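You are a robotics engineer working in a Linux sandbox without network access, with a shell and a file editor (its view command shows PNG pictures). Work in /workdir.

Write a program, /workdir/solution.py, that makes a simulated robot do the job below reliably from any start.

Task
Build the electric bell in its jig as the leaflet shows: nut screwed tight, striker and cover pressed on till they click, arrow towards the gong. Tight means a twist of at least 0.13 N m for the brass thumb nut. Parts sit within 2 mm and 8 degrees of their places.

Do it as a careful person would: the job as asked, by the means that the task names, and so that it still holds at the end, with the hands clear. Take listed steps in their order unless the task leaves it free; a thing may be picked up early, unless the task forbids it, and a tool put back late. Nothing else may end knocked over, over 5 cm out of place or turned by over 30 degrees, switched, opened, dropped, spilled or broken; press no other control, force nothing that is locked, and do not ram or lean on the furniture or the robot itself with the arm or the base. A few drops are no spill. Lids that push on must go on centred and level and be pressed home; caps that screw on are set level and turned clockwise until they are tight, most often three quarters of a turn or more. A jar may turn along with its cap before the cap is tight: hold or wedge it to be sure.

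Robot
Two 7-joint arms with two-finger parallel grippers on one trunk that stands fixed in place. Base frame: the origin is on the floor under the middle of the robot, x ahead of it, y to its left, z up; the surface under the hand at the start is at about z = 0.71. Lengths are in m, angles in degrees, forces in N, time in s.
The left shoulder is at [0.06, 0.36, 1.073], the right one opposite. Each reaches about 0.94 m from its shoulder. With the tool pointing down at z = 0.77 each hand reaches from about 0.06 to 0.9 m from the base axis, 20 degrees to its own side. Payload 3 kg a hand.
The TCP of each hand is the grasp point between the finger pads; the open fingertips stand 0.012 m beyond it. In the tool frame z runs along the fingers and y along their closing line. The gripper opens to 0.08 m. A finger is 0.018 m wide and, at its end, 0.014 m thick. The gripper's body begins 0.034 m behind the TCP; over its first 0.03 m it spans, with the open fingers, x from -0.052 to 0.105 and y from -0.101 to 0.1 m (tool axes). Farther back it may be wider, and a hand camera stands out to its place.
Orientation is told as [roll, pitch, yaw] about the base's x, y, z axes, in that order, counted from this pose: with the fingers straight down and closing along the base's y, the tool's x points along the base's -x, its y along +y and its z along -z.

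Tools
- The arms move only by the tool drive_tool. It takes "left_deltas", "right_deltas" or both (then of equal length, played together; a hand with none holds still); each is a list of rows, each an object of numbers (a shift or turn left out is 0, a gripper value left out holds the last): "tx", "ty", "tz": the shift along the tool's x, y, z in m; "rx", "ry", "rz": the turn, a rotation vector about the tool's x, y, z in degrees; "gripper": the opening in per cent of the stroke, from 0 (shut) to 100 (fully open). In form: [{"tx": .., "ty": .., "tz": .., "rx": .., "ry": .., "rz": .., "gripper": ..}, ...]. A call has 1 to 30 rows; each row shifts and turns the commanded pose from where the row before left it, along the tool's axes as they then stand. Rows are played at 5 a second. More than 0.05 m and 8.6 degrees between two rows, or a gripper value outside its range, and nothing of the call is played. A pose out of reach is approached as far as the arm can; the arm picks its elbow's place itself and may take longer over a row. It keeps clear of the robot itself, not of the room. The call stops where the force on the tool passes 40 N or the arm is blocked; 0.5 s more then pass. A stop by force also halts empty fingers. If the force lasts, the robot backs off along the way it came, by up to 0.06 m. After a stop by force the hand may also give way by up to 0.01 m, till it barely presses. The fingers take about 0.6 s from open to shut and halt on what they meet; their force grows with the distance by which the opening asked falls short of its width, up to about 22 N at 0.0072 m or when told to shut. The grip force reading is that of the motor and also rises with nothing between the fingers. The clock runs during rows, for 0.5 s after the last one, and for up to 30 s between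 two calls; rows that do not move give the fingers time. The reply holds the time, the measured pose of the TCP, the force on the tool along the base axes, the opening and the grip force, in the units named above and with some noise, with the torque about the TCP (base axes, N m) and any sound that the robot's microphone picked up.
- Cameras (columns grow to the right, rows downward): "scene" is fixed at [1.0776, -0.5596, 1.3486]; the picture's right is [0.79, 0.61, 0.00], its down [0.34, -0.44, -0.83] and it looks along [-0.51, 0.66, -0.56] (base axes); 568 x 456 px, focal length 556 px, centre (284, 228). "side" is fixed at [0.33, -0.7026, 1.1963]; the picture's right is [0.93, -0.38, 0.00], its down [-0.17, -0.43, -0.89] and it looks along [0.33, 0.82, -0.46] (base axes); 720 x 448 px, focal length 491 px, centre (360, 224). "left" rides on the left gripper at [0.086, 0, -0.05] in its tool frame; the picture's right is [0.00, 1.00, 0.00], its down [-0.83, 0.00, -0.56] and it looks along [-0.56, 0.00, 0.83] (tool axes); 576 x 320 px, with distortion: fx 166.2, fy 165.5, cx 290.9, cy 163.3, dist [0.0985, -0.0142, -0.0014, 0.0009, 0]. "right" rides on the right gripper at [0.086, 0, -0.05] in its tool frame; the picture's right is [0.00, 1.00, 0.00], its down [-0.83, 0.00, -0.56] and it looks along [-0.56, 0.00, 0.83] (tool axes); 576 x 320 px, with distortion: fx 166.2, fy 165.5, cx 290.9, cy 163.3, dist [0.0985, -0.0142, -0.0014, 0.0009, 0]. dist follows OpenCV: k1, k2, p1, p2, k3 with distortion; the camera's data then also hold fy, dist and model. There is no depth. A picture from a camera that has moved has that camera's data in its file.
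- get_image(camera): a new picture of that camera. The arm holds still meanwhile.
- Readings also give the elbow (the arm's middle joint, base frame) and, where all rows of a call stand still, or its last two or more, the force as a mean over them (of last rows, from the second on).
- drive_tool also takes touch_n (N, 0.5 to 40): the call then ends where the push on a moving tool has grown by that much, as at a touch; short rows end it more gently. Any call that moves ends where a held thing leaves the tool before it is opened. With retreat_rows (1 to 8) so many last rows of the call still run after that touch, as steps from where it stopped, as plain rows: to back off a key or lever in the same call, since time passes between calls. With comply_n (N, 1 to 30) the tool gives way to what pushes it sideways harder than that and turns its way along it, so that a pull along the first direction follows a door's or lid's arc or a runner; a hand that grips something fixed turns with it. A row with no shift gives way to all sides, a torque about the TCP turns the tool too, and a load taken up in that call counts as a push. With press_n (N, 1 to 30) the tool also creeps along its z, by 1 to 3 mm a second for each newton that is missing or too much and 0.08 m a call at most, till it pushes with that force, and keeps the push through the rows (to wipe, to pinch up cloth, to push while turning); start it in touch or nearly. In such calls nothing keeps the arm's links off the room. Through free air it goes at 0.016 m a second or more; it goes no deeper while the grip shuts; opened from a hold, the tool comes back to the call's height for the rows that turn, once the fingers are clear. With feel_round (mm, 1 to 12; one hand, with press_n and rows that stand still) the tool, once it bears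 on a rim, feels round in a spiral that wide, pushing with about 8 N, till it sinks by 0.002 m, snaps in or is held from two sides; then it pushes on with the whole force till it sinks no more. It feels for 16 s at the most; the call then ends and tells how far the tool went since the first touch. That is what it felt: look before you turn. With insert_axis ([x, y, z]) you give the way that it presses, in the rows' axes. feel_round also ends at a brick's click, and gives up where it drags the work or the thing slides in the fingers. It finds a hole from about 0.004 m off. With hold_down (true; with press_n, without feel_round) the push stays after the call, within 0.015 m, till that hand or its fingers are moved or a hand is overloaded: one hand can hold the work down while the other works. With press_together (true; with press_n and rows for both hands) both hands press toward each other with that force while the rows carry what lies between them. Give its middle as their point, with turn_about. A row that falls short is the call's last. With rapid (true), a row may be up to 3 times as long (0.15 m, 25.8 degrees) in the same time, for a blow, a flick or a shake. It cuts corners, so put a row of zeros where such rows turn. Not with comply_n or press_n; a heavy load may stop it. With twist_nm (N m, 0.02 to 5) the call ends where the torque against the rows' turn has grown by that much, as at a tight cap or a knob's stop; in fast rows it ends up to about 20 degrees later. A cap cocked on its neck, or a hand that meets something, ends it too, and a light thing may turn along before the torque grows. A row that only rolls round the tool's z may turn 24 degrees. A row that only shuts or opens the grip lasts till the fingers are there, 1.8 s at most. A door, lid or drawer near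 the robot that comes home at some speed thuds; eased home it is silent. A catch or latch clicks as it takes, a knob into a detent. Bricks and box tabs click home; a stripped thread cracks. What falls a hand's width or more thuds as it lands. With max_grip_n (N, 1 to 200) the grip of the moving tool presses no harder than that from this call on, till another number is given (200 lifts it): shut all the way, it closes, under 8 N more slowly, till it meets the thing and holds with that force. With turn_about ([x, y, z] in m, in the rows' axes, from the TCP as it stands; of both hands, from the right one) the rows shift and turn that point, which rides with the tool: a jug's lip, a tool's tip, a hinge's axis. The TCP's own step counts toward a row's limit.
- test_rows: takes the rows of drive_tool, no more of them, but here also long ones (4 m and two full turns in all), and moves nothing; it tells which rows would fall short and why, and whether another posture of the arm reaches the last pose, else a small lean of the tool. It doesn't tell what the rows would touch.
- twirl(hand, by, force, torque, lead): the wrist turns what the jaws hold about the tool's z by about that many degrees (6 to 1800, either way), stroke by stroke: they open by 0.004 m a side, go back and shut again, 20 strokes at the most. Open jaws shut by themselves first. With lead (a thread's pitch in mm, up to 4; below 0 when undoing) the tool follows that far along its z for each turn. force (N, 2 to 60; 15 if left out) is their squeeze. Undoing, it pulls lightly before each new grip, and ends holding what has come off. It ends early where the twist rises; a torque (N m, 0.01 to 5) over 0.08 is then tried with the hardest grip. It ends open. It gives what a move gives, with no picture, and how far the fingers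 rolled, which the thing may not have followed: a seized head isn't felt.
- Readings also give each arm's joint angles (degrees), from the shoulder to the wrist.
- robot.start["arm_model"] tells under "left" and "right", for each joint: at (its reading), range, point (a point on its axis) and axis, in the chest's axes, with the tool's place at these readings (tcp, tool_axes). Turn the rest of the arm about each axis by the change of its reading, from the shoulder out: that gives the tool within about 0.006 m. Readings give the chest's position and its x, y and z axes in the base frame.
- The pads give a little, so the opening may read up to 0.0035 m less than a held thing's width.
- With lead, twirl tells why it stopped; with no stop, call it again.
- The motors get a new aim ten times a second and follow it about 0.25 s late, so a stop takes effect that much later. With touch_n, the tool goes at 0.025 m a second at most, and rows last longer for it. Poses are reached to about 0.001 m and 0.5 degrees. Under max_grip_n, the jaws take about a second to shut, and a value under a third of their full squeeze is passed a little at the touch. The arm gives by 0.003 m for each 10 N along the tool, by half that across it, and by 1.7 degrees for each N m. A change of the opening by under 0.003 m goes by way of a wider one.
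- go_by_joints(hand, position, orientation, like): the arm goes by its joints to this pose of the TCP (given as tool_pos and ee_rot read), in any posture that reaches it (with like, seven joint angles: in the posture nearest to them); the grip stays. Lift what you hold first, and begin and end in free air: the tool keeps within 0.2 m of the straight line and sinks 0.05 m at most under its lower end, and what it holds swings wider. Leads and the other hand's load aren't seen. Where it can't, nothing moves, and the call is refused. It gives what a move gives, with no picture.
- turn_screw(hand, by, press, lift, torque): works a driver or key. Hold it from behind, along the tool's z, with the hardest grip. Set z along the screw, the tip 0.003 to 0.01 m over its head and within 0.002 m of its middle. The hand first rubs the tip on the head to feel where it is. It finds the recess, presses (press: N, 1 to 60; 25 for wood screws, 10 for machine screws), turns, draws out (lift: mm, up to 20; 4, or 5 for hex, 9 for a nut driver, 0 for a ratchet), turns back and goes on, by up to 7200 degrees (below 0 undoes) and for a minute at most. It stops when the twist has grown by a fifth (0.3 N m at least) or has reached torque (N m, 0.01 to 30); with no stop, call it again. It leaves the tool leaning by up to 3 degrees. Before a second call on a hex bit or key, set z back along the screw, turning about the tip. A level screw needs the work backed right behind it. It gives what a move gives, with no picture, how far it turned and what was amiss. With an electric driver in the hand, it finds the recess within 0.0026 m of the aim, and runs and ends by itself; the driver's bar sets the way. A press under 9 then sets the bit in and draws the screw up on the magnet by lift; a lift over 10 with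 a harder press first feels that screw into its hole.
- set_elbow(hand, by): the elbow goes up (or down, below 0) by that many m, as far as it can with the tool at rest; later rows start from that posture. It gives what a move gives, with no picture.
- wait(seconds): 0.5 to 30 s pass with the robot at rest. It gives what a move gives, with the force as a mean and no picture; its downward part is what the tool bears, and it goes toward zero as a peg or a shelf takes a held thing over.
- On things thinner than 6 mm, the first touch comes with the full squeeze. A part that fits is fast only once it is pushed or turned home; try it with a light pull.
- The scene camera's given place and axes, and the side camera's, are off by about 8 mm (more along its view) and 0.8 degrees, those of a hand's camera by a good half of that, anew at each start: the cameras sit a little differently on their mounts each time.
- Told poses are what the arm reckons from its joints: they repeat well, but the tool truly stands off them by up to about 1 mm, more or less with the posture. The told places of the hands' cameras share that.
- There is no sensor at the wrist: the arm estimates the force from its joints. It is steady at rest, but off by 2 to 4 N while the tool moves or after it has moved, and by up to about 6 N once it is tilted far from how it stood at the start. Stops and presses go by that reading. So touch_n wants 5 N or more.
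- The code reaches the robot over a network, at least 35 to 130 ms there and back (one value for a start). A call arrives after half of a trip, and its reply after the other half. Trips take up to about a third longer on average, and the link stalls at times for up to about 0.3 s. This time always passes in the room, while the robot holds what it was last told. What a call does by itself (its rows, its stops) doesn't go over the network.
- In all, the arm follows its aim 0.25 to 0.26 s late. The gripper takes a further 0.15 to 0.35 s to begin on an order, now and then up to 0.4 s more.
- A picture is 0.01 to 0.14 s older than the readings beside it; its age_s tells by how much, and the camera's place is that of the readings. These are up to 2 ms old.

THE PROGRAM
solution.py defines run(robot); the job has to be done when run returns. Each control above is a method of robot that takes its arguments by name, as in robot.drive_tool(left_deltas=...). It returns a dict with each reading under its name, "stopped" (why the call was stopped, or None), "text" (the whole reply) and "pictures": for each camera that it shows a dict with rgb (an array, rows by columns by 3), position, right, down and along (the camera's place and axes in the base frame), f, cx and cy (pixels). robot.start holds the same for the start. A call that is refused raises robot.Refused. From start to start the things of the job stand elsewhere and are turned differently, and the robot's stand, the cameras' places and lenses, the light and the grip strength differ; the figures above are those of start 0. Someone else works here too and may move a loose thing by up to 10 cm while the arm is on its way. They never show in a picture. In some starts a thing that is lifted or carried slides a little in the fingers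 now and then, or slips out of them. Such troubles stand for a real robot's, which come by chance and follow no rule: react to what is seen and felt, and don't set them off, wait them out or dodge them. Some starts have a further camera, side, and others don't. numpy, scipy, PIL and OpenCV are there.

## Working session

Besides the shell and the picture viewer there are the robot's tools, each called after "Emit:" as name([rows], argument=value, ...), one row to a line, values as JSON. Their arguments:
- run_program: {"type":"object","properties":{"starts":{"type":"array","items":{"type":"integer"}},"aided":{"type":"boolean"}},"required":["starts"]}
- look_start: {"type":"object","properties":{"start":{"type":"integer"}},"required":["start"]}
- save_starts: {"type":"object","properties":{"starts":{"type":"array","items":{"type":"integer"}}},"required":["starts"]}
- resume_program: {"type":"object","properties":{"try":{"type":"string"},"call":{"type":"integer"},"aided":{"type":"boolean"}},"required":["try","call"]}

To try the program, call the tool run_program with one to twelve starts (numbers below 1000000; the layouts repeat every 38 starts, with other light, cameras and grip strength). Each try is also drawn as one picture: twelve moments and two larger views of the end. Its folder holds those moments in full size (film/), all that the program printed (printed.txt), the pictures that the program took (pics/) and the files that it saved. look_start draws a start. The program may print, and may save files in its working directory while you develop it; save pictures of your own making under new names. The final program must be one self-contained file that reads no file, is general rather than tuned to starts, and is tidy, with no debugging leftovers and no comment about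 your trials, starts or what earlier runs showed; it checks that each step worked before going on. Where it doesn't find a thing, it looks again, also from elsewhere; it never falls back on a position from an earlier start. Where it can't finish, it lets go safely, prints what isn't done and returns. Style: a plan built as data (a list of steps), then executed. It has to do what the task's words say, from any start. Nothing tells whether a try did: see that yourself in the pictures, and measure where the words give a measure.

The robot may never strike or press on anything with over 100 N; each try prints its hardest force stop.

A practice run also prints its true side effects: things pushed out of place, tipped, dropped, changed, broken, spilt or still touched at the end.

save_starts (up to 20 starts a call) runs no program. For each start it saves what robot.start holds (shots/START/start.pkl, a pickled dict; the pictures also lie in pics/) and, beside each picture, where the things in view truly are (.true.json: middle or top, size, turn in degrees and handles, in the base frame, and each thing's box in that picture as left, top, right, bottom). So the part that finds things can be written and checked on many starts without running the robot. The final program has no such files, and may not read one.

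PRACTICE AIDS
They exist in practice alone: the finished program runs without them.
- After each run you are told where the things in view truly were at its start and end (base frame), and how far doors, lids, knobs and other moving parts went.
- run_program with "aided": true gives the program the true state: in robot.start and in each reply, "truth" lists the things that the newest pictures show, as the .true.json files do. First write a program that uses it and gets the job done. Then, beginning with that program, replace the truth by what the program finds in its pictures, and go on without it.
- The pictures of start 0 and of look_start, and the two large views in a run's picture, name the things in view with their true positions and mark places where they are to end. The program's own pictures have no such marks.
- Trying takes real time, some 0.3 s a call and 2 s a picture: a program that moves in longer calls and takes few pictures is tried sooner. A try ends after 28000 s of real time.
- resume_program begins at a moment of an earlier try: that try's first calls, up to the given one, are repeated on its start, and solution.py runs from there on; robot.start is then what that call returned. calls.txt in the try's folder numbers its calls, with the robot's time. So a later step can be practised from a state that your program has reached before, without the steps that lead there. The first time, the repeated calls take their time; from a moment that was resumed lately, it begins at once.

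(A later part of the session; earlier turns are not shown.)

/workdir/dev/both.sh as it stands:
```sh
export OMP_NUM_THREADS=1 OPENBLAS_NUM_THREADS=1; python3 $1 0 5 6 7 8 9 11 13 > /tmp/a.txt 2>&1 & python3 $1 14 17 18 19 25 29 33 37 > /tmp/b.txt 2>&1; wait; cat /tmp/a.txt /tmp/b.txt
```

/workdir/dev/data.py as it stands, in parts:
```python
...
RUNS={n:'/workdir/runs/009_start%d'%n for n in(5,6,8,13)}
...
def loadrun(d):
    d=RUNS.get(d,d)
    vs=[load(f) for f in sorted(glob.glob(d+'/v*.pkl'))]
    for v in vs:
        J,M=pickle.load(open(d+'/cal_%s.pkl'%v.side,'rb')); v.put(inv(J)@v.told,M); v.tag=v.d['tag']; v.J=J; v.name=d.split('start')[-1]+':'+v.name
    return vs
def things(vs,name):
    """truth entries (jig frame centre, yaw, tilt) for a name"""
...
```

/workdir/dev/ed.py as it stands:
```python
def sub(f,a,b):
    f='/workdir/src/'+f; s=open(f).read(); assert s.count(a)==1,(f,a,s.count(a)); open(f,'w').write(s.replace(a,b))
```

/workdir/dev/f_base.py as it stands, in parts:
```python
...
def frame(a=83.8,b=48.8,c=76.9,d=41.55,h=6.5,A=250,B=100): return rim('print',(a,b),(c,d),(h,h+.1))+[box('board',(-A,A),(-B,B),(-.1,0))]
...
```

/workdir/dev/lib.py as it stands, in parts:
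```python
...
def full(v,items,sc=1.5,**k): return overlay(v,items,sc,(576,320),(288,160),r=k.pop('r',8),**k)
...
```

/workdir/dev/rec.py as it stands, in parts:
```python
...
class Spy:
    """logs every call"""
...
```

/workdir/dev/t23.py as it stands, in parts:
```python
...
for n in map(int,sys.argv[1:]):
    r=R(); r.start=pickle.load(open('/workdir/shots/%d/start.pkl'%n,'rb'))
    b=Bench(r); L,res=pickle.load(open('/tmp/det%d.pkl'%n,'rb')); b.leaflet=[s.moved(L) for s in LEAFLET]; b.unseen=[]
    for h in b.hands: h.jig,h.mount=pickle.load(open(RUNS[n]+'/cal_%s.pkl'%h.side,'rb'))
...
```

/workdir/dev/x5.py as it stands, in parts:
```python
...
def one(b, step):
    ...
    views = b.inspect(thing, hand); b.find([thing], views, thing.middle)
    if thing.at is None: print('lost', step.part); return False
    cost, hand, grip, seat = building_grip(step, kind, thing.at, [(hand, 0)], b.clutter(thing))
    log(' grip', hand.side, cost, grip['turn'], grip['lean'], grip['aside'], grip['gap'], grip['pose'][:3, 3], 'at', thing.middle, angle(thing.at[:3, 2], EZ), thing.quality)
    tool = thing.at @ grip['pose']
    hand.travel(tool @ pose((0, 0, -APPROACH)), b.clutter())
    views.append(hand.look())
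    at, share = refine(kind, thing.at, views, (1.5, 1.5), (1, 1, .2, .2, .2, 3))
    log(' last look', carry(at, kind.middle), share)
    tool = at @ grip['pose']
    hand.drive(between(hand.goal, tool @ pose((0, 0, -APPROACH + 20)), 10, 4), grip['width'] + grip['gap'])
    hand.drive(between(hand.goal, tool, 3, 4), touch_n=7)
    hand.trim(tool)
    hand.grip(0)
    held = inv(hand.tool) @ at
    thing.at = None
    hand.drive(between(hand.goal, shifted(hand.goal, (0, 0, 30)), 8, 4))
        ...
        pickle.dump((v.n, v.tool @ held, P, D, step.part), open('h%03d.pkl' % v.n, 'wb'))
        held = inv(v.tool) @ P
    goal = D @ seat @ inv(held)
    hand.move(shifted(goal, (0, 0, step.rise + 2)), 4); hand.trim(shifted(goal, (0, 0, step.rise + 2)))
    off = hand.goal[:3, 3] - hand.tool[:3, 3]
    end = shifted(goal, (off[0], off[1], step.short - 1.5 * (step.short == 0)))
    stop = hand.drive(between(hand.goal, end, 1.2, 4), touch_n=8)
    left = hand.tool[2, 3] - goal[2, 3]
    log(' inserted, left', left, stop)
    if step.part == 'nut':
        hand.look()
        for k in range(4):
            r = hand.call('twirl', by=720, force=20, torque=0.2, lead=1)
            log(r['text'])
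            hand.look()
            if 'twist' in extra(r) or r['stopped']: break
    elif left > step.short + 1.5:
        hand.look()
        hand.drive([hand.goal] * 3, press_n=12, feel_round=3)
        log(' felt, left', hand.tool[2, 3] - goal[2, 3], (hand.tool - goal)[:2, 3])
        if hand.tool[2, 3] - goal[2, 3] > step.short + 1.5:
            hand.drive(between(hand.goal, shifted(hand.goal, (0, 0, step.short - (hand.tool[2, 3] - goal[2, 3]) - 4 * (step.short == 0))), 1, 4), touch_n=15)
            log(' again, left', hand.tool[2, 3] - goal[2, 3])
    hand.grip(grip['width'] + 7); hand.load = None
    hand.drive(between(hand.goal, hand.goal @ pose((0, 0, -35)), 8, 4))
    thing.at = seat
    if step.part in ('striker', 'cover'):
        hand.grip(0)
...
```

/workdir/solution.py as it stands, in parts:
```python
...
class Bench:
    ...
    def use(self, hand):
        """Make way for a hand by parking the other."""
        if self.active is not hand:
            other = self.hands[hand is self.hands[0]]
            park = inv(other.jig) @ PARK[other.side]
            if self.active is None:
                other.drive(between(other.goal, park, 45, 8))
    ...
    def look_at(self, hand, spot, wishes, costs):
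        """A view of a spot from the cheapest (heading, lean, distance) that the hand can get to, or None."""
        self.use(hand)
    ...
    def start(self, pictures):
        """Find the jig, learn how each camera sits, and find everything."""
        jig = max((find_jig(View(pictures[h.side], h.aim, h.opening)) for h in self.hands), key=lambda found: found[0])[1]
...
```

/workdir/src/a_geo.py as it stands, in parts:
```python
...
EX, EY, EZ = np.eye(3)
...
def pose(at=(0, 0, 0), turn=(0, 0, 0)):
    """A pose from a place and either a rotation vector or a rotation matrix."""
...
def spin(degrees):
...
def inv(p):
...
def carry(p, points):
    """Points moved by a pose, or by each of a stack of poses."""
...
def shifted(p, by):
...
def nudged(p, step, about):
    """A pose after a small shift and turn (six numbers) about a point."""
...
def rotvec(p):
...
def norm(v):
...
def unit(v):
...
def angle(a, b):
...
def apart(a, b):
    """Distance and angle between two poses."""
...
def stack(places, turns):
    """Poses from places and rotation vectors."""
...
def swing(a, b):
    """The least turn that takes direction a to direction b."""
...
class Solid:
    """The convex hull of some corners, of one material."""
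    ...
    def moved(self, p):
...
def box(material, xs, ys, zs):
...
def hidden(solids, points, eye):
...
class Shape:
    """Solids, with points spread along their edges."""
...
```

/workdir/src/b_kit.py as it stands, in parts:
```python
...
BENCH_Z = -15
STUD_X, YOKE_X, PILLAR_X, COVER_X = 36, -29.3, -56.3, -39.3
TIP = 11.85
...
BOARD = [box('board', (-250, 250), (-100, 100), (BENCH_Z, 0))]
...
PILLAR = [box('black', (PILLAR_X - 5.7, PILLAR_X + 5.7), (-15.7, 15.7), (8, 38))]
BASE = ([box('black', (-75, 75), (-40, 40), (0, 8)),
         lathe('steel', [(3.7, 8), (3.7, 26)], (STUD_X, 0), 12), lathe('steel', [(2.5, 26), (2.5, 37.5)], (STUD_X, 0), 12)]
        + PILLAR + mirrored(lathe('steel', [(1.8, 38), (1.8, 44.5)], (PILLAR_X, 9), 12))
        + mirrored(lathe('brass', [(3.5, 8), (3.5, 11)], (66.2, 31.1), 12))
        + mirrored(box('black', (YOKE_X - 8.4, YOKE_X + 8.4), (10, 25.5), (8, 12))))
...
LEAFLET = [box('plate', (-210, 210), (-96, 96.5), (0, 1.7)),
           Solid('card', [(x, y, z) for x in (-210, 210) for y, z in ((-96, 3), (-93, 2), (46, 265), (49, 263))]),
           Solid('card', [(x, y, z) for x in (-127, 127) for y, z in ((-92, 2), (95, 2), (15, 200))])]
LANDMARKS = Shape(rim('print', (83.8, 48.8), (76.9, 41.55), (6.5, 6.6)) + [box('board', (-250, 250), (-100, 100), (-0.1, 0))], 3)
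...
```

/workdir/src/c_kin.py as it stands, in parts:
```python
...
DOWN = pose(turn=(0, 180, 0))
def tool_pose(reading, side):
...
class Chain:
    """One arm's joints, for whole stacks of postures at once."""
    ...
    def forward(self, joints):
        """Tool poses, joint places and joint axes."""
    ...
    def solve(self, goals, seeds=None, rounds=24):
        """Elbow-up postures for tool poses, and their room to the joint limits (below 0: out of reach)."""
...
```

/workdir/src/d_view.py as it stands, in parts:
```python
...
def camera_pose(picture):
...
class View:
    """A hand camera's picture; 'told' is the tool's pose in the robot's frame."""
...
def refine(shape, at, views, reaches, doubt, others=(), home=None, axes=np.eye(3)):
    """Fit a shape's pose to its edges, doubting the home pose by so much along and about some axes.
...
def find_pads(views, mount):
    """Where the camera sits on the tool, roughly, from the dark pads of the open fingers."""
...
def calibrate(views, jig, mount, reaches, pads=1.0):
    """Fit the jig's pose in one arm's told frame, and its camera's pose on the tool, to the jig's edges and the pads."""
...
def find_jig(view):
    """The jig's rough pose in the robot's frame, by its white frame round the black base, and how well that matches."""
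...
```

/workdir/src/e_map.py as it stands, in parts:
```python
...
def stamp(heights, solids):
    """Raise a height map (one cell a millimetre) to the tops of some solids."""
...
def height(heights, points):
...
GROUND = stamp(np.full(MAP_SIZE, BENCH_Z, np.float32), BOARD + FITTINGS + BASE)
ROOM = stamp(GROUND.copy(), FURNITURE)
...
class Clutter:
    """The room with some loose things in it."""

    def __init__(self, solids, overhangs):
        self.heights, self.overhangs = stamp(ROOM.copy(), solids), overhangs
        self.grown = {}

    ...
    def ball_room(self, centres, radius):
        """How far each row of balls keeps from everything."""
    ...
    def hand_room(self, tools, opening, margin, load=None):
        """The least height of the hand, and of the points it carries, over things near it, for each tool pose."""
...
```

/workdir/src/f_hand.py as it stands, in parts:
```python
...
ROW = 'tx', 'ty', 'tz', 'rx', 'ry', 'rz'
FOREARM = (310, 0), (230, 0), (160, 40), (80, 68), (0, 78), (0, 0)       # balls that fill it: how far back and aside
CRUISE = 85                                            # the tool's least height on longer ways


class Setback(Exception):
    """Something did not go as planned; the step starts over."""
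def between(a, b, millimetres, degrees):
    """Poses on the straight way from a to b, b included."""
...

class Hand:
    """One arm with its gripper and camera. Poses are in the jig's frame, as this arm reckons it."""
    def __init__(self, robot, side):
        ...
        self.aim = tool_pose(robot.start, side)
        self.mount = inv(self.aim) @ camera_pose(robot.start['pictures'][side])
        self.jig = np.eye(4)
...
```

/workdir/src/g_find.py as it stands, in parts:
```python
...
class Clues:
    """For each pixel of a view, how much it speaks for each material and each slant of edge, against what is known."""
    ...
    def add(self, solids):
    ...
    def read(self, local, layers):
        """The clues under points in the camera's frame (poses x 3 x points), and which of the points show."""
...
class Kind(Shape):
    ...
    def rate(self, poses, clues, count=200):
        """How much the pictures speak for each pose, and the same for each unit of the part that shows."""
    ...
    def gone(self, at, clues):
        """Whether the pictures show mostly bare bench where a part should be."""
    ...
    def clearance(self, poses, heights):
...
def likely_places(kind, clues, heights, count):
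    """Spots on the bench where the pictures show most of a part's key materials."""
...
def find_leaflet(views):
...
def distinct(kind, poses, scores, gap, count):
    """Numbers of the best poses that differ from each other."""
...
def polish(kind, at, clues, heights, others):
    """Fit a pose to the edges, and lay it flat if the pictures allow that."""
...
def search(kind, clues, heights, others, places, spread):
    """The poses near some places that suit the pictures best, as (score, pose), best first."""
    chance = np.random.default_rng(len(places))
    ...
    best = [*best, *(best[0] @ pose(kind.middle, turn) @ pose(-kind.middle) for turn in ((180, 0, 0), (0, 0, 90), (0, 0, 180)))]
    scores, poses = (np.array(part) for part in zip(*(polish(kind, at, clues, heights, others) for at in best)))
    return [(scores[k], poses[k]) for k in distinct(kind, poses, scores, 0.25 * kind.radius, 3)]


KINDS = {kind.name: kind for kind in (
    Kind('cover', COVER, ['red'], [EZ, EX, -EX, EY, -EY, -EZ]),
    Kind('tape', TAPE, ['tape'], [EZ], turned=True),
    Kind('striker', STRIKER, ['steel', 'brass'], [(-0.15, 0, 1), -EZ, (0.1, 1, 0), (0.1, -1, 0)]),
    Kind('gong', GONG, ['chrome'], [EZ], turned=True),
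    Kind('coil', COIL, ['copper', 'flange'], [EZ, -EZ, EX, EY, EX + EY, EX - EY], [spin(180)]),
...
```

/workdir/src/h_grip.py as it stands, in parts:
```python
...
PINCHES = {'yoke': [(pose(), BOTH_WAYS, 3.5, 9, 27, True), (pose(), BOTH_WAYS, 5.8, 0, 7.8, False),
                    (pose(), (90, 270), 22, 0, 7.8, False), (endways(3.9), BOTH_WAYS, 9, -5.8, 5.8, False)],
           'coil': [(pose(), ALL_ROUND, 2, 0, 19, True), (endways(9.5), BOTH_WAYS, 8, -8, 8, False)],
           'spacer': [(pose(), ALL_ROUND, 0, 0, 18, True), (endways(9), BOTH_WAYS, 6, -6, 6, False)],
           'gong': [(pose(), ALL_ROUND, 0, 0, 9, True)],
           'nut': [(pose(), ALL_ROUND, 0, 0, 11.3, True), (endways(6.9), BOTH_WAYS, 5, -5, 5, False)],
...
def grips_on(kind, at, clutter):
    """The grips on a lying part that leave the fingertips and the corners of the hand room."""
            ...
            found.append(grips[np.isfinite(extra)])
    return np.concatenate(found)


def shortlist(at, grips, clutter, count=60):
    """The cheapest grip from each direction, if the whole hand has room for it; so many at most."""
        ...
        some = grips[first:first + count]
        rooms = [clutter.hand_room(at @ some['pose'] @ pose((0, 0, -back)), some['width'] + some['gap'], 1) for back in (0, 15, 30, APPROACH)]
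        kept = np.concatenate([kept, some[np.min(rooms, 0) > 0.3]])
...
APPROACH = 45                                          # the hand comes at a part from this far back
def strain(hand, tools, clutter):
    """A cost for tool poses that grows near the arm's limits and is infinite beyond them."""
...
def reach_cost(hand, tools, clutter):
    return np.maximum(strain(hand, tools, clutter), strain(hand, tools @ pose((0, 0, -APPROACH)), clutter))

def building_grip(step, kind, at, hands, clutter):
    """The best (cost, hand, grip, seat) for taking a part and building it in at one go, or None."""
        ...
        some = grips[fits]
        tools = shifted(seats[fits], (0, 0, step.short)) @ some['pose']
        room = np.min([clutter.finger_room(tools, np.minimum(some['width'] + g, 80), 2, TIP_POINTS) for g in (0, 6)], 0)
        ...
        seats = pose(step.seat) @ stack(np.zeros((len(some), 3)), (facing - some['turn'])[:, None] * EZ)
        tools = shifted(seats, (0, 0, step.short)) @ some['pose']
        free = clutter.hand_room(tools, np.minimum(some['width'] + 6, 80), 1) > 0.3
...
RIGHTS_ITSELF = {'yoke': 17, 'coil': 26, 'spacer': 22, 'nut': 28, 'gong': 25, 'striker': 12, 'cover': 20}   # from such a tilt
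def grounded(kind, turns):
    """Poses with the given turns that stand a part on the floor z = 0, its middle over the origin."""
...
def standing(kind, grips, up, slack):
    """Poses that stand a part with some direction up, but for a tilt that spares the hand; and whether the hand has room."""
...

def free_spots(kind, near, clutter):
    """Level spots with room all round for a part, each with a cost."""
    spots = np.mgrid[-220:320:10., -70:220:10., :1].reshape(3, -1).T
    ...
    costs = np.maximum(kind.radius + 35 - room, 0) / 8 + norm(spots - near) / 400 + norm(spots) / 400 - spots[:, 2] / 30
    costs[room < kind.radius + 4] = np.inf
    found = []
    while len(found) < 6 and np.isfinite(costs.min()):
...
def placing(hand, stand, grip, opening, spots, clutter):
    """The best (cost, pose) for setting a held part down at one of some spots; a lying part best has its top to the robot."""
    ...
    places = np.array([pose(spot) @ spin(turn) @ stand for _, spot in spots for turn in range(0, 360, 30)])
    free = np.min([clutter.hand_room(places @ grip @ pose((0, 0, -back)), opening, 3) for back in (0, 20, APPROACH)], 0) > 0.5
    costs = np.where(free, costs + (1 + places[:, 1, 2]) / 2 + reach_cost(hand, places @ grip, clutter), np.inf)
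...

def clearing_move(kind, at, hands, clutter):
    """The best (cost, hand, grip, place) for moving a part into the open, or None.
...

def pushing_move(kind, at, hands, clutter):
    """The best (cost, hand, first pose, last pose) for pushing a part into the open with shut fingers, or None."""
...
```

```bash
cd /workdir/dev; cp -r ../src /tmp/src_bak1; python3 - <<'E'
from ed import sub
s=open('/workdir/src/f_hand.py').read()
a=s.index('class Hand:'); 
s=s[:a]+'''def backed(tool, distance):
    return tool @ pose((0, 0, -distance))


def raised(p, distance):
    return shifted(p, (0, 0, distance))


class Hand:
    """One arm with its gripper and camera. Poses are in the jig's frame, as this arm reckons it."""

    def __init__(self, robot, side):
        self.robot, self.side = robot, side
        self.chain = Chain(robot.start, side)
        self.reading = robot.start
        self.aim = tool_pose(robot.start, side)
        self.mount = inv(self.aim) @ camera_pose(robot.start['pictures'][side])
        self.jig = np.eye(4)
        self.thing = self.held = None                     # what it carries, and that thing's pose in the tool's frame
        self.clicks = 0

    @property
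    def tool(self):
        return inv(self.jig) @ tool_pose(self.reading, self.side)

    @property
    def goal(self):
        return inv(self.jig) @ self.aim

    @property
    def opening(self):
        return 1000 * self.reading[self.side + '_gripper_width']

    @property
    def joints(self):
        return np.array(self.reading[self.side + '_joint angles'])

    @property
    def load(self):
        return None if self.thing is None else carry(self.held, self.thing.kind.feet)

    def note(self, reading):
        """Take in the reply to a move."""
        self.reading, self.aim = reading, tool_pose(reading, self.side)
        self.clicks += any(line.startswith('heard') and ('snap' in line or 'click' in line) for line in reading['text'].splitlines())

    def drive(self, poses, opening=None, **options):
        """Play one row for each pose. Gives the reason for a stop, if there was one."""
        for first in range(0, len(poses), 30):
            aims = [self.aim] + [self.jig @ target for target in poses[first:first + 30]]
            steps = [inv(a) @ b for a, b in zip(aims, aims[1:])]
            rows = [dict(zip(ROW, np.r_[step[:3, 3] / 1000, rotvec(step)].round(7).tolist())) for step in steps]
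            if opening is not None:
                rows[0]['gripper'] = float(np.clip(opening / 0.8, 0, 100))
            self.note(self.robot.drive_tool(**{self.side + '_deltas': rows}, **options))
            if self.reading['stopped']:
                return self.reading['stopped']
            if 'press_n' not in options and max(apart(self.aim, aims[-1])) < 2.5:
                self.aim = aims[-1]
        return None

    def move(self, target, pace=40, **options):
        """Go straight to a pose, by so many millimetres a row."""
        stop = self.drive(between(self.goal, target, pace, 8), **options)
        if stop:
            raise Setback(stop)

    def ease(self, target, pace, force=7):
        """Go gently towards a pose, till something is in the way. Gives the distance that is left."""
        way = unit((target - self.goal)[:3, 3])
        for push in (force, force + 2):
            stop = self.drive(between(self.goal, target, pace, 4), touch_n=push)
            left = (target - self.tool)[:3, 3] @ way
            if not stop or left < 1.5:
                break
        return left

    def press(self, force, **options):
        """Push straight down with some force, then take the push off again."""
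        down = -self.tool[2, :3]
        self.drive([self.goal] * 6, press_n=force, insert_axis=down.round(4).tolist(), **options)
        tool, push = self.tool, max(self.reading[self.side + '_wrist_force'][2], 0)
        self.aim = raised(self.aim, -GIVE * push)
        self.drive([tool])

    def grip(self, opening):
        self.drive([self.goal], opening)

    def back_off(self, distance):
        self.drive(between(self.goal, backed(self.goal, distance), 8, 8))

    def roll_room(self):
        """How far the wrist can still roll about the tool's z, forwards and backwards."""
        rooms = self.chain.high[6] - self.joints[6], self.joints[6] - self.chain.low[6]
        return rooms if self.chain.sense > 0 else rooms[::-1]

    def look(self):
        self.reading = self.robot.wait(seconds=0.5)
        picture = self.robot.get_image(camera=self.side)['pictures'][self.side]
        view = View(picture, tool_pose(self.reading, self.side), self.opening)
        view.put(self.tool, self.mount)
        return view

    def postures(self, tools, clutter, seeds=None):
        """Postures for tool poses, and their room to the joint limits; below 0 where the arm can't be."""
        joints, room = self.chain.solve(self.jig @ tools, seeds)
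        _, points, axes = self.chain.forward(joints)
        axes = axes * self.chain.sense
        balls = [points[:, 4] - back * axes[:, 4] + aside * axes[:, 5] for back, aside in FOREARM]
        balls += [points[:, 6] - back * axes[:, 6] for back in (90, 130)]
        return joints, np.where(clutter.ball_room(carry(inv(self.jig), np.stack(balls, 1)), 52) > 6, room, -1)

    def above(self, low, level, clutter, opening):
        """A pose at some level with a clear straight way from a lower one, or None; it slants away from the leaflet if need be."""
        for aside in (0, 30, 80):
            high = shifted(low, (aside, 0, level - low[2, 3]))
            rooms = clutter.hand_room(np.array([low, *between(low, high, 10, 4)]), opening, 2, self.load)
            if rooms.min() > min(rooms[0] - 1, 0):
                return high
        return None

    def route(self, target, clutter, opening):
        """A clear way to a pose: straight if that is free, else by way of a greater height."""
        start = self.goal
        low, high = sorted((start[2, 3], target[2, 3]))
        if clutter.hand_room(target[None], opening, 1, self.load)[0] < 0:
            return None
        for lift in (None, 0, 30, 70, 130, 200, 300):
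            ends = [start, target]
            if lift is None and norm((start - target)[:2, 3]) > 70 and low < CRUISE:
                continue
            if lift is not None:
                ends = [self.above(end, min(max(high, max(low, CRUISE) + lift), 400), clutter, opening) for end in ends]
                if any(end is None for end in ends):
                    continue
            joints, room = self.postures(np.array(ends), clutter)
            joints[0] = self.chain.solve(self.jig @ ends[0][None], self.joints[None])[0][0]
            count = int(max(apart(*ends)[0] / 30, np.abs(joints[1] - joints[0]).max() / 6)) + 1
            share = np.linspace(0, 1, count + 1)[1:, None]
            seeds = joints[0] + (joints[1] - joints[0]) * share
            across = inv(self.jig) @ self.chain.forward(seeds)[0]
            across[:, :3, 3] = ends[0][:3, 3] + (ends[1] - ends[0])[:3, 3] * share
            across[-1] = ends[1]
            if room[1] < 0 or self.postures(across, clutter, seeds)[1].min() < 0:
                continue
            fine = np.array([p for a, b in zip([ends[0], *across], across) for p in between(a, b, 10, 4)])
            if clutter.hand_room(fine, opening, 8, self.load).min() > 6:
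                corners = [start, ends[0], *across, target]
                return [p for a, b in zip(corners, corners[1:]) if max(apart(a, b)) > 0.01 for p in between(a, b, 45, 8.4)] or [target]
        return None

    def travel(self, target, clutter, opening=None):
        """Go to a pose by a clear way, and feel for obstacles on its last, low part."""
        way = self.route(target, clutter, self.opening if opening is None else opening)
        if way is None:
            raise Setback('no clear way for the %s hand' % self.side)
        high = max([k + 1 for k, p in enumerate(way) if p[2, 3] > CRUISE - 1], default=0)
        stop = self.drive(way[:high], opening) or self.drive(way[high:], opening, touch_n=12)
        if not stop and max(apart(self.tool, target)) > 2.5:
            stop = self.drive(between(self.goal, target, 20, 8), touch_n=12)
        if stop or max(apart(self.tool, target)) > 5:
            raise Setback(stop or 'the %s hand fell short' % self.side)

    def facing(self, spot, heading, lean, distance):
        """The tool pose that has the camera look at a spot, heading that way and leaning that far from straight down."""
        camera = spin(heading - 90) @ pose(turn=(180 + lean, 0, 0)) @ spin(180)
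        return backed(pose(spot) @ camera, distance) @ inv(self.mount)
'''
s=s.replace("CRUISE = 85                                            # the tool's least height on longer ways\n","CRUISE = 85                                            # the tool's least height on longer ways\nGIVE = 0.3                                             # how far the arm gives for each newton\n")
open('/workdir/src/f_hand.py','w').write(s)

sub('e_map.py','''    """The room with some loose things in it."""

    def __init__(self, solids, overhangs):
        self.heights, self.overhangs = stamp(ROOM.copy(), solids), overhangs
''','''    """The room with some loose things in it, and the tool poses at which a grip has gone wrong."""

    def __init__(self, solids, overhangs, shunned):
        self.heights, self.overhangs, self.shunned = stamp(ROOM.copy(), solids), overhangs, shunned
''')
sub('h_grip.py',"""    return np.concatenate(found)

""","""    grips = np.concatenate(found)
    for tool in clutter.shunned:
        changes = inv(tool) @ at @ grips['pose']
        grips['cost'] += 2.5 * ((norm(changes[:, :3, 3]) < 15) & (changes[:, 1, 1] > 0.9) & (changes[:, 2, 2] > 0.98))
    return grips

""")
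s=open('/workdir/src/h_grip.py').read()
s=s.replace("at @ some['pose'] @ pose((0, 0, -back))","backed(at @ some['pose'], back)").replace("tools @ pose((0, 0, -APPROACH))","backed(tools, APPROACH)").replace("places @ grip @ pose((0, 0, -back))","backed(places @ grip, back)").replace("shifted(seats[fits], (0, 0, step.short))","raised(seats[fits], step.short)").replace("shifted(seats, (0, 0, step.short))","raised(seats, step.short)")
s=s.replace('''def free_spots(kind, near, clutter):
    """Level spots with room all round for a part, each with a cost."""''','''def free_spots(kind, near, clutter, avoid=()):
    """Level spots with room all round for a part, and far from some places; each with a cost."""''')
s=s.replace("    costs[room < kind.radius + 4] = np.inf\n","    costs += sum(np.maximum(170 - norm(spots - place), 0) / 15 for place in avoid)\n    costs[room < kind.radius + 4] = np.inf\n")
a=s.index('def clearing_move'); b=s.index('def pushing_move')
s=s[:a]+'''def setting_moves(kind, at, ups, tilt, hands, groups, clutter):
    """For each group of spots, the best (cost, hand, grip, place) that sets a part down there with one of some directions up."""
    grips = grips_on(kind, at, clutter)
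    fines = np.full(len(grips), np.inf)
    for up in ups:
        for share in (1, 0.7, 0.4, 0):
            stands, fits = standing(kind, grips, up, share * tilt)
            fits &= 2.5 * share ** 2 < fines
            grips['stand'][fits], fines[fits] = stands[fits], 2.5 * share ** 2
    grips['cost'] += fines + 0.01 * angle((at @ grips['pose'])[:, :3, 2], -EZ)
    grips, moves = shortlist(at, grips, clutter), [(np.inf,)] * len(groups)
    for hand, extra in hands if len(grips) else ():
        costs = grips['cost'] + extra + reach_cost(hand, at @ grips['pose'], clutter)
        for k in np.argsort(costs)[:5]:
            for number, spots in enumerate(groups):
                if costs[k] < moves[number][0]:
                    cost, place = placing(hand, grips[k]['stand'], grips[k]['pose'], min(grips[k]['width'] + 8, 80), spots, clutter)
                    moves[number] = min(moves[number], (costs[k] + cost, hand, grips[k], place), key=lambda move: move[0])
    return sorted((move for move in moves if np.isfinite(move[0])), key=lambda move: move[0])


def clearing_move(kind, at, hands, clutter, avoid=()):
    """The best (cost, hand, grip, place) for moving a part into the open, or None.

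    The part is stood upright if that can be done. Else it goes, on its side if it is upside down, to where it can be stood up."""
    middle = carry(at, kind.middle)
    spots = free_spots(kind, middle, clutter, avoid)

    def standing_moves(start):
        return setting_moves(kind, start, rests[:len(kind.twins)], RIGHTS_ITSELF[kind.name], hands, [spots], clutter)

    rests = [up @ twin[:3, :3].T for up in kind.rests[:, 2, :3] for twin in kind.twins]
    moves = standing_moves(at)
    if not moves:
        ups = [carry(spin(turn), up) for up in rests for turn in (range(0, 360, 30) if kind.turned else [0])]
        others = [[spot] for spot in spots if norm(spot[1] - middle) > 35]
        if at[2, 2] < -0.5:
            moves = setting_moves(kind, at, [up for up in ups if abs(up[2]) < 0.5], 12, hands, others, clutter)
        moves = moves or setting_moves(kind, at, [max(ups, key=lambda up: up @ at[2, :3])], 8, hands, others, clutter)
        moves = next(([move] for move in moves if standing_moves(move[3])), moves)
    return moves[0] if moves else None


'''+s[b:]
open('/workdir/src/h_grip.py','w').write(s)
E
cat > ../src/i_bench.py <<'E'
# ---------------------------------------------------------------- the bench: what lies where, and the hands that look at it

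PARK = {'left': pose((250, 620, 1100), (0, 0, 40)) @ DOWN, 'right': pose((300, -620, 1100), (0, 0, -40)) @ DOWN}
OUTLOOKS = [pose((x, y, 1100)) @ DOWN for x, y in ((500, -50), (620, -200), (400, -200), (600, 50))]
# Each hand's round of views: the spot looked at, the heading, the lean and the distance.
TOUR = {'right': [((0, 0, 0), 180, 34, 170), ((0, 0, 0), 90, 25, 230), ((70, 120, 0), 90, 10, 210),
                  ((200, 10, 0), 90, 10, 220), ((200, 0, 0), 0, 25, 200)],
        'left': [((0, 0, 0), 0, 34, 170), ((0, 0, 0), 90, 25, 230), ((-70, 120, 0), 90, 10, 210),
                 ((-120, -20, 0), 90, 10, 220), ((-180, 0, 0), 180, 28, 220)]}
UNSEEN = [box('any', (-300, 350), (-150, 200), (0, 50))]               # where a thing that isn't found may be
JIG = Shape(LANDMARKS.solids[:4] + BASE[1:6], 1.5)


class Thing:
    """A loose thing: where it was last, and which hand's close views that rests on."""

    def __init__(self, name):
        self.kind = KINDS[name]
        self.at, self.found, self.witness, self.views = None, False, None, []
        self.seated = self.fast = self.built = False
        self.moves = self.presses = 0

    def put(self, at, found=True):
        self.at, self.found, self.witness, self.views = at, found, None, []

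    @property
    def middle(self):
        return carry(self.at, self.kind.middle)

    @property
    def solids(self):
        return [s.moved(self.at) for s in self.kind.solids] if self.found else []


class Bench:
    def __init__(self, robot):
        self.robot = robot
        self.hands = [Hand(robot, side) for side in ('right', 'left')]
        self.active = None
        self.things = [Thing(name) for name in ('cover', 'tape', 'striker', 'gong', 'coil', 'coil', 'nut', 'spacer', 'yoke')]
        self.leaflet = [Solid(s.material, np.vstack([carry(pose((-472, y, BENCH_Z)), s.corners) for y in (-25, 15)])) for s in LEAFLET]
        self.shunned = []
        self.chance = np.random.default_rng(0)

    @property
    def loose(self):
        return [thing for thing in self.things if not (thing.seated or thing is self.active.thing)]

    def solids(self, *without):
        return [s for thing in self.things if thing not in without for s in thing.solids]

    def clutter(self, *without, wary=False):
        unseen = UNSEEN if wary and not all(thing.found for thing in self.loose) else []
        return Clutter(self.leaflet[:1] + unseen + self.solids(*without), self.leaflet[1:], self.shunned)

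    def clues(self, views, *without):
        solids = self.leaflet + self.solids(*without)
        return [Clues(view, solids) for view in views]

    def park(self, hand):
        hand.travel(inv(hand.jig) @ PARK[hand.side], self.clutter())

    def use(self, hand):
        """Make way for a hand by parking the other."""
        if self.active is not hand:
            self.park(self.active)
            self.active = hand

    def look_at(self, hand, spot, wishes, costs):
        """A view of a spot from the cheapest (heading, lean, distance) that the hand can get to, or None."""
        self.use(hand)
        clutter = self.clutter(wary=True)
        tools = np.array([hand.facing(spot, *wish) for wish in wishes])
        joints, room = hand.postures(tools, clutter)
        costs = costs + np.abs(joints - hand.joints).max(1) / 150 + np.maximum(25 - room, 0) / 15
        costs[(room < 6) | (clutter.hand_room(tools, 80, 8) < 7)] = np.inf
        for k in np.argsort(costs)[:12]:
            if np.isfinite(costs[k]) and hand.route(tools[k], clutter, 80) is not None:
                hand.travel(tools[k], clutter, 80)
                return hand.look()
        return None

    def tour(self, hand, vary=0):
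        """Views of one hand's half of the bench; with vary, from other places each time."""
        changes, views = np.mgrid[-40:41:20, -10:31:10, -30:31:30].reshape(3, -1).T, []
        for spot, *wish in TOUR[hand.side]:
            spot, wish = spot + vary * self.chance.uniform(-50, 50, 3) * (1, 1, 0), wish + vary * self.chance.uniform(-60, 60) * EX
            views.append(self.look_at(hand, spot, wish + changes, norm(changes / (20, 8, 30))))
        return [view for view in views if view is not None]

    def inspect(self, thing, hand):
        """Close views of a thing from two sides; of a lying one, on to its ends."""
        wishes = np.array([(heading, lean, distance) for heading in range(0, 360, 20)
                           for lean, distance in ((34, 160), (20, 175), (48, 165), (30, 210), (56, 185))])
        spot, views = thing.middle, []
        eyes = np.array([(hand.facing(spot, *wish) @ hand.mount)[:3, 3] for wish in wishes])
        others, points = self.leaflet + BOARD + BASE + self.solids(thing), carry(thing.at, thing.kind.feet[:40])
        costs = np.abs(wishes[:, 1] - 34) / 30 + (wishes[:, 2] - 160) / 30 + [4 * hidden(others, points, eye).mean() for eye in eyes]
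        if abs(thing.at[2, 2]) < 0.5:
            costs -= 3 * np.abs(unit(eyes - spot) @ thing.at[:3, 2])
        for _ in range(2):
            view = self.look_at(hand, spot, wishes, costs)
            if view is not None:
                views.append(view)
                costs = costs + np.maximum(50 - angle(eyes - spot, view.eye - spot), 0) / 10
        return views

    def start(self):
        """Find the jig, learn how each camera sits, and find everything."""
        right, left = self.hands
        score, jig = max((find_jig(View(self.robot.start['pictures'][h.side], tool_pose(self.robot.start, h.side), 80))
                          for h in self.hands), key=lambda found: found[0])
        log('jig', score, jig[:3, 3])  #dev
        if self.active is None:
            left.move(PARK['left'], 45)
            self.active = right
        for outlook in OUTLOOKS:
            if score < 0.35:
                right.move(outlook, 45)
                score, jig = find_jig(right.look())
        if score < 0.35:
            raise Setback('the jig was not found')
        views, left.jig = [], jig
        for hand in self.hands:
            hand.jig = jig
            own = self.tour(hand)
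            jig, mount, share = calibrate(own, jig, find_pads(own, hand.mount), (8, 6, 4, 3, 2, 1.5, 1.5))
            log('calibrated', hand.side, share)  #dev
            if share < 0.3:
                raise Setback('the jig does not show clearly')
            hand.jig, hand.mount, views = jig, mount, views + own
        at, share = find_leaflet(views)
        if share > 0.3:
            self.leaflet = [s.moved(at) for s in LEAFLET]
        self.find(self.things, views, self.things)

    def find(self, things, views, wanted):
        """Look for things in some views, both where they were and anywhere else.

        One that is wanted counts as lost unless it shows fairly well; any other stays as it was unless it shows clearly."""
        known = [thing.found and thing not in wanted for thing in things]
        for thing in things:
            thing.found = False
        clues = self.clues(views)
        for thing, stays in zip(things, known):
            kind, solids = thing.kind, self.solids()
            heights = stamp(GROUND.copy(), self.leaflet[:1] + solids)
            starts = [(likely_places(kind, clues, heights, 4), 0.25 * kind.radius)] + ([] if thing.at is None else [([thing.middle], 3)])
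            score, at = max((search(kind, clues, heights, self.leaflet + BOARD + PILLAR + solids, *start) for start in starts),
                            key=lambda found: found[0])
            seen = kind.rate(at[None], clues)[1][0]
            log('  find', kind.name, 'q%.2f seen %d' % (score / max(seen, 1), seen), carry(at, kind.middle).round(1), 'tilt %d' % angle(at[:3, 2], EZ), 'was', None if thing.at is None else thing.middle.round(1), stays)  #dev
            if score > (0.2 if thing in wanted else 0.5) * seen + 300:
                thing.put(max(at @ kind.twins, key=lambda at: round(at[2, 2], 3)))
            else:
                thing.found = stays
            for clue in clues if thing.found and thing is not things[-1] else ():
                clue.add(thing.solids)

    def review(self, views, *wanted):
        """Bring the places of the loose things up to date from some views."""
        others = [thing for thing in self.loose if thing not in wanted]
        clues, doubted = self.clues(views, *self.loose), []
        for thing in others:
            if thing.found and thing.kind.name != 'tape' and thing.kind.gone(thing.at, clues):
                log('  gone', thing.kind.name, thing.middle)  #dev
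                thing.put(thing.at, False)
            total, seen = thing.kind.rate(thing.at[None], clues) if thing.found else (-np.inf, 0)
            if total < 0.1 * seen - 200:
                doubted.append(thing)
        del clues
        if wanted or doubted:
            self.find([thing for thing in self.things if thing in wanted or thing in doubted], views, wanted)

    def study(self, thing, hand):
        views = self.inspect(thing, hand)
        if views:
            self.review(views, thing)
        if thing.found:
            thing.witness, thing.views = hand, views

    def nearest(self, thing):
        """The hands, the one on a thing's side first."""
        return sorted(self.hands, key=lambda hand: 0 if thing.at is None else -hand.chain.sense * thing.middle[0])

    def seek(self, thing):
        """Look for a lost thing: round where it was last, then all over the bench."""
        if thing.at is not None:
            self.study(thing, self.nearest(thing)[0])
        for hand in self.nearest(thing):
            if not thing.found:
                self.review(self.tour(hand, vary=1), thing)
        if not thing.found:
            raise Setback('the %s was not found' % thing.kind.name)

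    def jig_shift(self, views):
        """Where the jig truly is in some close views."""
        return refine(JIG, np.eye(4), views, (3, 2, 1.5, 1.5), (1, 1, 1, 0.2, 0.2, 0.3), self.solids())[0]
E
cat > ../src/j_job.py <<'E'
# ---------------------------------------------------------------- the job

# seat: the part's place in the jig's frame. rise: how far over it the part is free of what it goes on.
# short: how far over it the fingers let go. enough: a part that has come down this far is well on.
# lean, facings: how far the hand may lean there, and how the wrist may be turned.
# top, spread: the height at which fingertips can press on the part, and their opening for that.
Step = namedtuple('Step', 'part seat rise short enough lean facings top spread finish')
PLAN = [Step('yoke', (YOKE_X, 0, 8), 4, 0, 2.2, 20, (180, 0), 29, 20, 'set'),
        Step('coil', (YOKE_X, 15, 15.8), 21.2, 11.5, 14, 10, (180, 0), 19, 10, 'set'),
        Step('coil', (YOKE_X, -15, 15.8), 21.2, 11.5, 14, 10, (180, 0), 19, 10, 'set'),
        Step('spacer', (STUD_X, 0, 8), 29.5, 0, 5, 10, (180, 0, 90), 18, 8, 'set'),
        Step('gong', (STUD_X, 0, 10.5), 12, 0, 4, 10, (180, 0), 16.7, 9, 'set'),
        Step('nut', (STUD_X, 0, 27.5), 10, 0, 8, 0, (90, 180, 0), 13.8, 0, 'screw'),
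        Step('striker', (PILLAR_X, 0, 38), 6.5, 0, 4, 20, (180, 0, 90, 270), 11.6, 0, 'click'),
        Step('cover', (COVER_X, 0, 8), 42, 0, 6, 20, (180, 0, 90, 270), 47, 0, 'click')]
PATIENCE = 40                                          # actions spent on one step at the most
PITCH, THREAD_TURNS, TIGHT = 1, 5.5, (0.18, 0.18, 0.18, 0.16, 0.16, 0.14, 0.14, 0.14)      # mm, turns, N m asked for in turn
Move = namedtuple('Move', 'action thing hand first second')


def fit_in_hand(kind, view, held, clue):
    """How a part truly sits between the pads, where it may have slid or swivelled."""
    x, z, turn = np.mgrid[-10:11:2, -8:15:2, -36:37:6].reshape(3, -1)
    poses = view.tool @ stack(np.c_[x, 0 * x, z], turn[:, None] * EY) @ held
    starts = [(view.tool @ held, (0.5, 0.5, 0.5, 0.5, 2, 0.5))]
    starts += [(poses[k], (2, 0.5, 2, 0.5, 5, 0.5)) for k in distinct(kind, poses, kind.rate(poses, [clue], 100)[0], 2, 4)]
    fits = np.array([refine(kind, at, [view], (2, 1.5, 1.5), doubt, PILLAR, axes=view.tool[:3, :3])[0] for at, doubt in starts])
    total, seen = kind.rate(fits, [clue])
    log('  in hand', (total / seen[0]).round(2), [np.r_[(inv(view.tool) @ f @ inv(held))[:3, 3], rotvec(inv(view.tool) @ f @ inv(held))[1]].round(1).tolist() for f in fits[[0, 1 + total[1:].argmax()]]])  #dev
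    total[0] += 0.15 * seen[0]
    return inv(view.tool) @ fits[total.argmax()]


class Fitter(Bench):
    """Carries out the steps of the plan."""

    def carry_out(self, step):
        """Work at a step till its part is built in. Gives whether that came about."""
        thing = max((t for t in self.things if t.kind.name == step.part and not t.built), key=lambda t: t.at[2, 2] if t.found else -2)
        for _ in range(PATIENCE):
            try:
                self.advance(step, thing)
            except (Setback, self.robot.Refused) as trouble:
                print('%s: %s' % (step.part, trouble))
                log('SETBACK', trouble)  #dev
                self.recover(step, thing)
            if thing.built:
                return True
        return False

    def advance(self, step, thing):
        """Do the next thing that brings a step nearer to its end."""
        log('ADVANCE', step.part, 't%d' % self.active.reading['time'], 'found' * thing.found, 'seated' * thing.seated, None if thing.at is None else (thing.middle.round(1), round(angle(thing.at[:3, 2], EZ))))  #dev
        if self.active.thing:
            self.unload(self.active)
        elif thing.seated:
            self.secure(step, thing, self.active)
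        elif not thing.found:
            self.seek(thing)
        else:
            move = self.next_move(step, thing)
            subject = move.thing if move and thing.witness else thing
            hand = move.hand if move else min(self.nearest(thing), key=lambda hand: hand is thing.witness)
            log('  move', move and (move.action.__name__, move.thing.kind.name, move.hand.side))  #dev
            if subject.witness is not hand:
                self.study(subject, hand)
            else:
                self.use(hand)
                move.action(step, *move[1:])

    def recover(self, step, thing):
        """Get clear after a setback, and take note if a part has left the fingers."""
        hand = self.active
        if hand.thing:
            hand.grip(0)
            if hand.opening < 2:
                hand.thing.put(raised(hand.tool @ hand.held, min(20 - hand.tool[2, 3], 0)), False)
                thing.seated = hand.thing is thing and norm((thing.middle - step.seat)[:2]) < 50
                hand.thing = None
        for other in self.loose:
            other.witness = None

    def next_move(self, step, thing):
        """Build a part in if it can be taken well; else move it, or what is in the way, into the open; else push it there."""
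        hands = [(hand, float(hand is not self.active)) for hand in self.hands]

        def direct(*without):
            return building_grip(step, thing.kind, thing.at, hands, self.clutter(thing, *without))

        def indirect(*without):
            return clearing_move(thing.kind, thing.at, hands, self.clutter(thing, *without))

        def make_room(way):
            spots = [thing.middle, np.array(step.seat)]
            near = [t for t in self.loose if t.found and t is not thing and t.kind.name in PINCHES and norm(t.middle - spots).min() < 170]
            for other in sorted(near, key=lambda t: norm(t.middle - spots).min() - 2 * t.kind.radius):
                if way(other) and (found := clearing_move(other.kind, other.at, hands, self.clutter(other), spots)):
                    return Move(self.shift, other, *found[1:])
            return None

        if found := direct():
            return Move(self.build_in, thing, *found[1:])
        if thing.moves and thing.at[2, 2] > 0.9 and (move := make_room(direct)):
            return move
        if found := indirect():
            return Move(self.shift, thing, *found[1:])
        if move := make_room(direct) or make_room(indirect):
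            return move
        found = pushing_move(thing.kind, thing.at, hands, self.clutter(thing))
        return found and Move(self.push, thing, *found[1:])

    def close_in(self, thing, hand, tool, opening):
        """Bring the fingers to a pose beside a part, after a last look at it. Gives the pose, set right by that look."""
        at = thing.at
        self.shunned.append(tool)
        hand.travel(backed(tool, APPROACH), self.clutter(), opening)
        view = hand.look()
        self.review([view])
        if thing.witness is not hand:
            raise Setback('the %s is not where it was' % thing.kind.name)
        thing.at = refine(thing.kind, at, thing.views + [view], (1.5, 1.5), (1, 1, 0.2, 0.2, 0.2, 3), BOARD + self.solids(thing))[0]
        log('  last look', thing.middle - carry(at, thing.kind.middle), rotvec(thing.at @ inv(at)))  #dev
        tool = thing.at @ inv(at) @ tool
        if self.clutter(thing).hand_room(np.array(between(hand.goal, tool, 10, 8)), opening, 0).min() < -3:
            raise Setback('something has come between the hand and the %s' % thing.kind.name)
        if hand.ease(tool, 3) > 3:
            hand.back_off(APPROACH)
            raise Setback('the fingers met something on their way to the %s' % thing.kind.name)
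        return tool

    def pick(self, thing, hand, grip):
        """Take a part up."""
        log('  grip cost %.1f pinch %d turn %d lean %d aside %d gap %d width %.1f' % tuple(grip[k] for k in ('cost', 'pinch', 'turn', 'lean', 'aside', 'gap', 'width')), 'z', (thing.at @ grip['pose'])[:3, 2])  #dev
        opening = min(grip['width'] + grip['gap'], 80)
        tool = self.close_in(thing, hand, thing.at @ grip['pose'], opening)
        hand.grip(0)
        if not max(grip['width'] - 6.5, 2) < hand.opening < grip['width'] + 3:
            hand.grip(opening)
            hand.back_off(APPROACH)
            raise Setback('the grip on the %s did not close as it should' % thing.kind.name)
        hand.thing, hand.held = thing, pose((inv(hand.tool) @ tool)[:3, 3] * (1, 0, 1)) @ inv(grip['pose'])
        thing.put(thing.at, False)
        high = hand.above(hand.goal, hand.goal[2, 3] + APPROACH, self.clutter(), hand.opening)
        hand.move(backed(hand.goal, APPROACH) if high is None else high, 8)

    def regard(self, hand):
        """Look at what the hand holds, and past it."""
        view, kind = hand.look(), hand.thing.kind
        if hand.opening < 2:
            raise Setback('the %s has left the fingers' % kind.name)
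        hand.held = fit_in_hand(kind, view, hand.held, self.clues([view])[0])
        view.hand += [s.moved(hand.held) for s in kind.solids]
        self.review([view])
        return view

    def let_go(self, hand, at, gap):
        hand.grip(hand.opening + gap)
        hand.thing.put(at)
        hand.thing = None
        hand.back_off(APPROACH)

    def set_down(self, hand, place):
        """Put what the hand holds down gently."""
        log('  set down at', carry(place, hand.thing.kind.middle), 'tilt', angle(place[:3, 2], EZ))  #dev
        hand.travel(raised(place, 20) @ inv(hand.held), self.clutter())
        self.regard(hand)
        tool = raised(place, -hand.thing.kind.clearance(place[None], GROUND)[0]) @ inv(hand.held)
        if self.clutter().hand_room(tool[None], hand.opening, 1, hand.load)[0] < -4:
            raise Setback('there is no room to set the %s down' % hand.thing.kind.name)
        hand.ease(raised(tool, -1.5), 1.5, 6)
        hand.thing.moves += 1
        self.let_go(hand, hand.tool @ hand.held, 10)

    def unload(self, hand):
        """Set a part down in the open as it hangs, else where it came from."""
        kind, clutter = hand.thing.kind, self.clutter()
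        stand, spots = grounded(kind, (hand.tool @ hand.held)[None])[0], free_spots(kind, hand.tool[:3, 3], clutter)
        cost, place = placing(hand, stand, inv(hand.held), min(hand.opening + 10, 80), spots, clutter)
        self.set_down(hand, place if np.isfinite(cost) else hand.thing.at)

    def shift(self, step, thing, hand, grip, place):
        self.pick(thing, hand, grip)
        self.set_down(hand, place)

    def push(self, step, thing, hand, first, last):
        way = (last - first)[:3, 3]
        left = hand.ease(shifted(self.close_in(thing, hand, first, 0), way), 4, 9)
        thing.put(shifted(thing.at, way - left * unit(way)))
        hand.back_off(APPROACH)

    def build_in(self, step, thing, hand, grip, seat):
        self.pick(thing, hand, grip)
        hand.clicks = 0
        seat = self.insert(step, hand, seat)
        thing.seated, thing.presses = True, 0
        if step.finish == 'screw':
            hand.thing = None
            thing.put(seat)
            self.screw(thing, hand, seat)
        else:
            self.let_go(hand, seat, 7)
            if step.finish == 'click':
                self.press(step, thing, hand)

    def insert(self, step, hand, seat):
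        """Lower a held part on to its seat, feeling for it if need be. Gives the seat as it was seen."""
        for _ in range(3):
            hand.travel(raised(seat, step.rise + 10) @ inv(hand.held), self.clutter())
            seen = self.jig_shift([self.regard(hand)]) @ seat
            goal = seen @ inv(hand.held)
            log('  seat seen off by', (seen - seat)[:3, 3], 'lean', angle(goal[:3, 2], -EZ))  #dev
            if angle(goal[:3, 2], -EZ) > step.lean + 15 or self.clutter().hand_room(raised(goal, step.enough)[None], hand.opening, 0)[0] < -1:
                raise Setback('the %s has slid too far in the fingers' % step.part)
            hand.move(raised(goal, step.rise + 5), 4)
            hand.ease(raised(goal, step.short or -1.5), 1.2, 8)
            log('  inserted, left', (hand.tool - goal)[:3, 3])  #dev
            if (hand.tool - goal)[2, 3] > step.enough and hand.opening > 2:
                hand.press(12, feel_round=3)
                log('  felt, left', (hand.tool - goal)[:3, 3])  #dev
            if (hand.tool - goal)[2, 3] <= step.enough:
                return seen
            hand.move(raised(hand.goal, 12), 4)
        raise Setback('the %s does not go on' % step.part)

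    def reach_over(self, step, hand, point, opening):
        """Bring the hand, upright, over a point."""
        clutter = self.clutter()
        tools = np.array([pose(point) @ spin(facing) @ DOWN for facing in step.facings])
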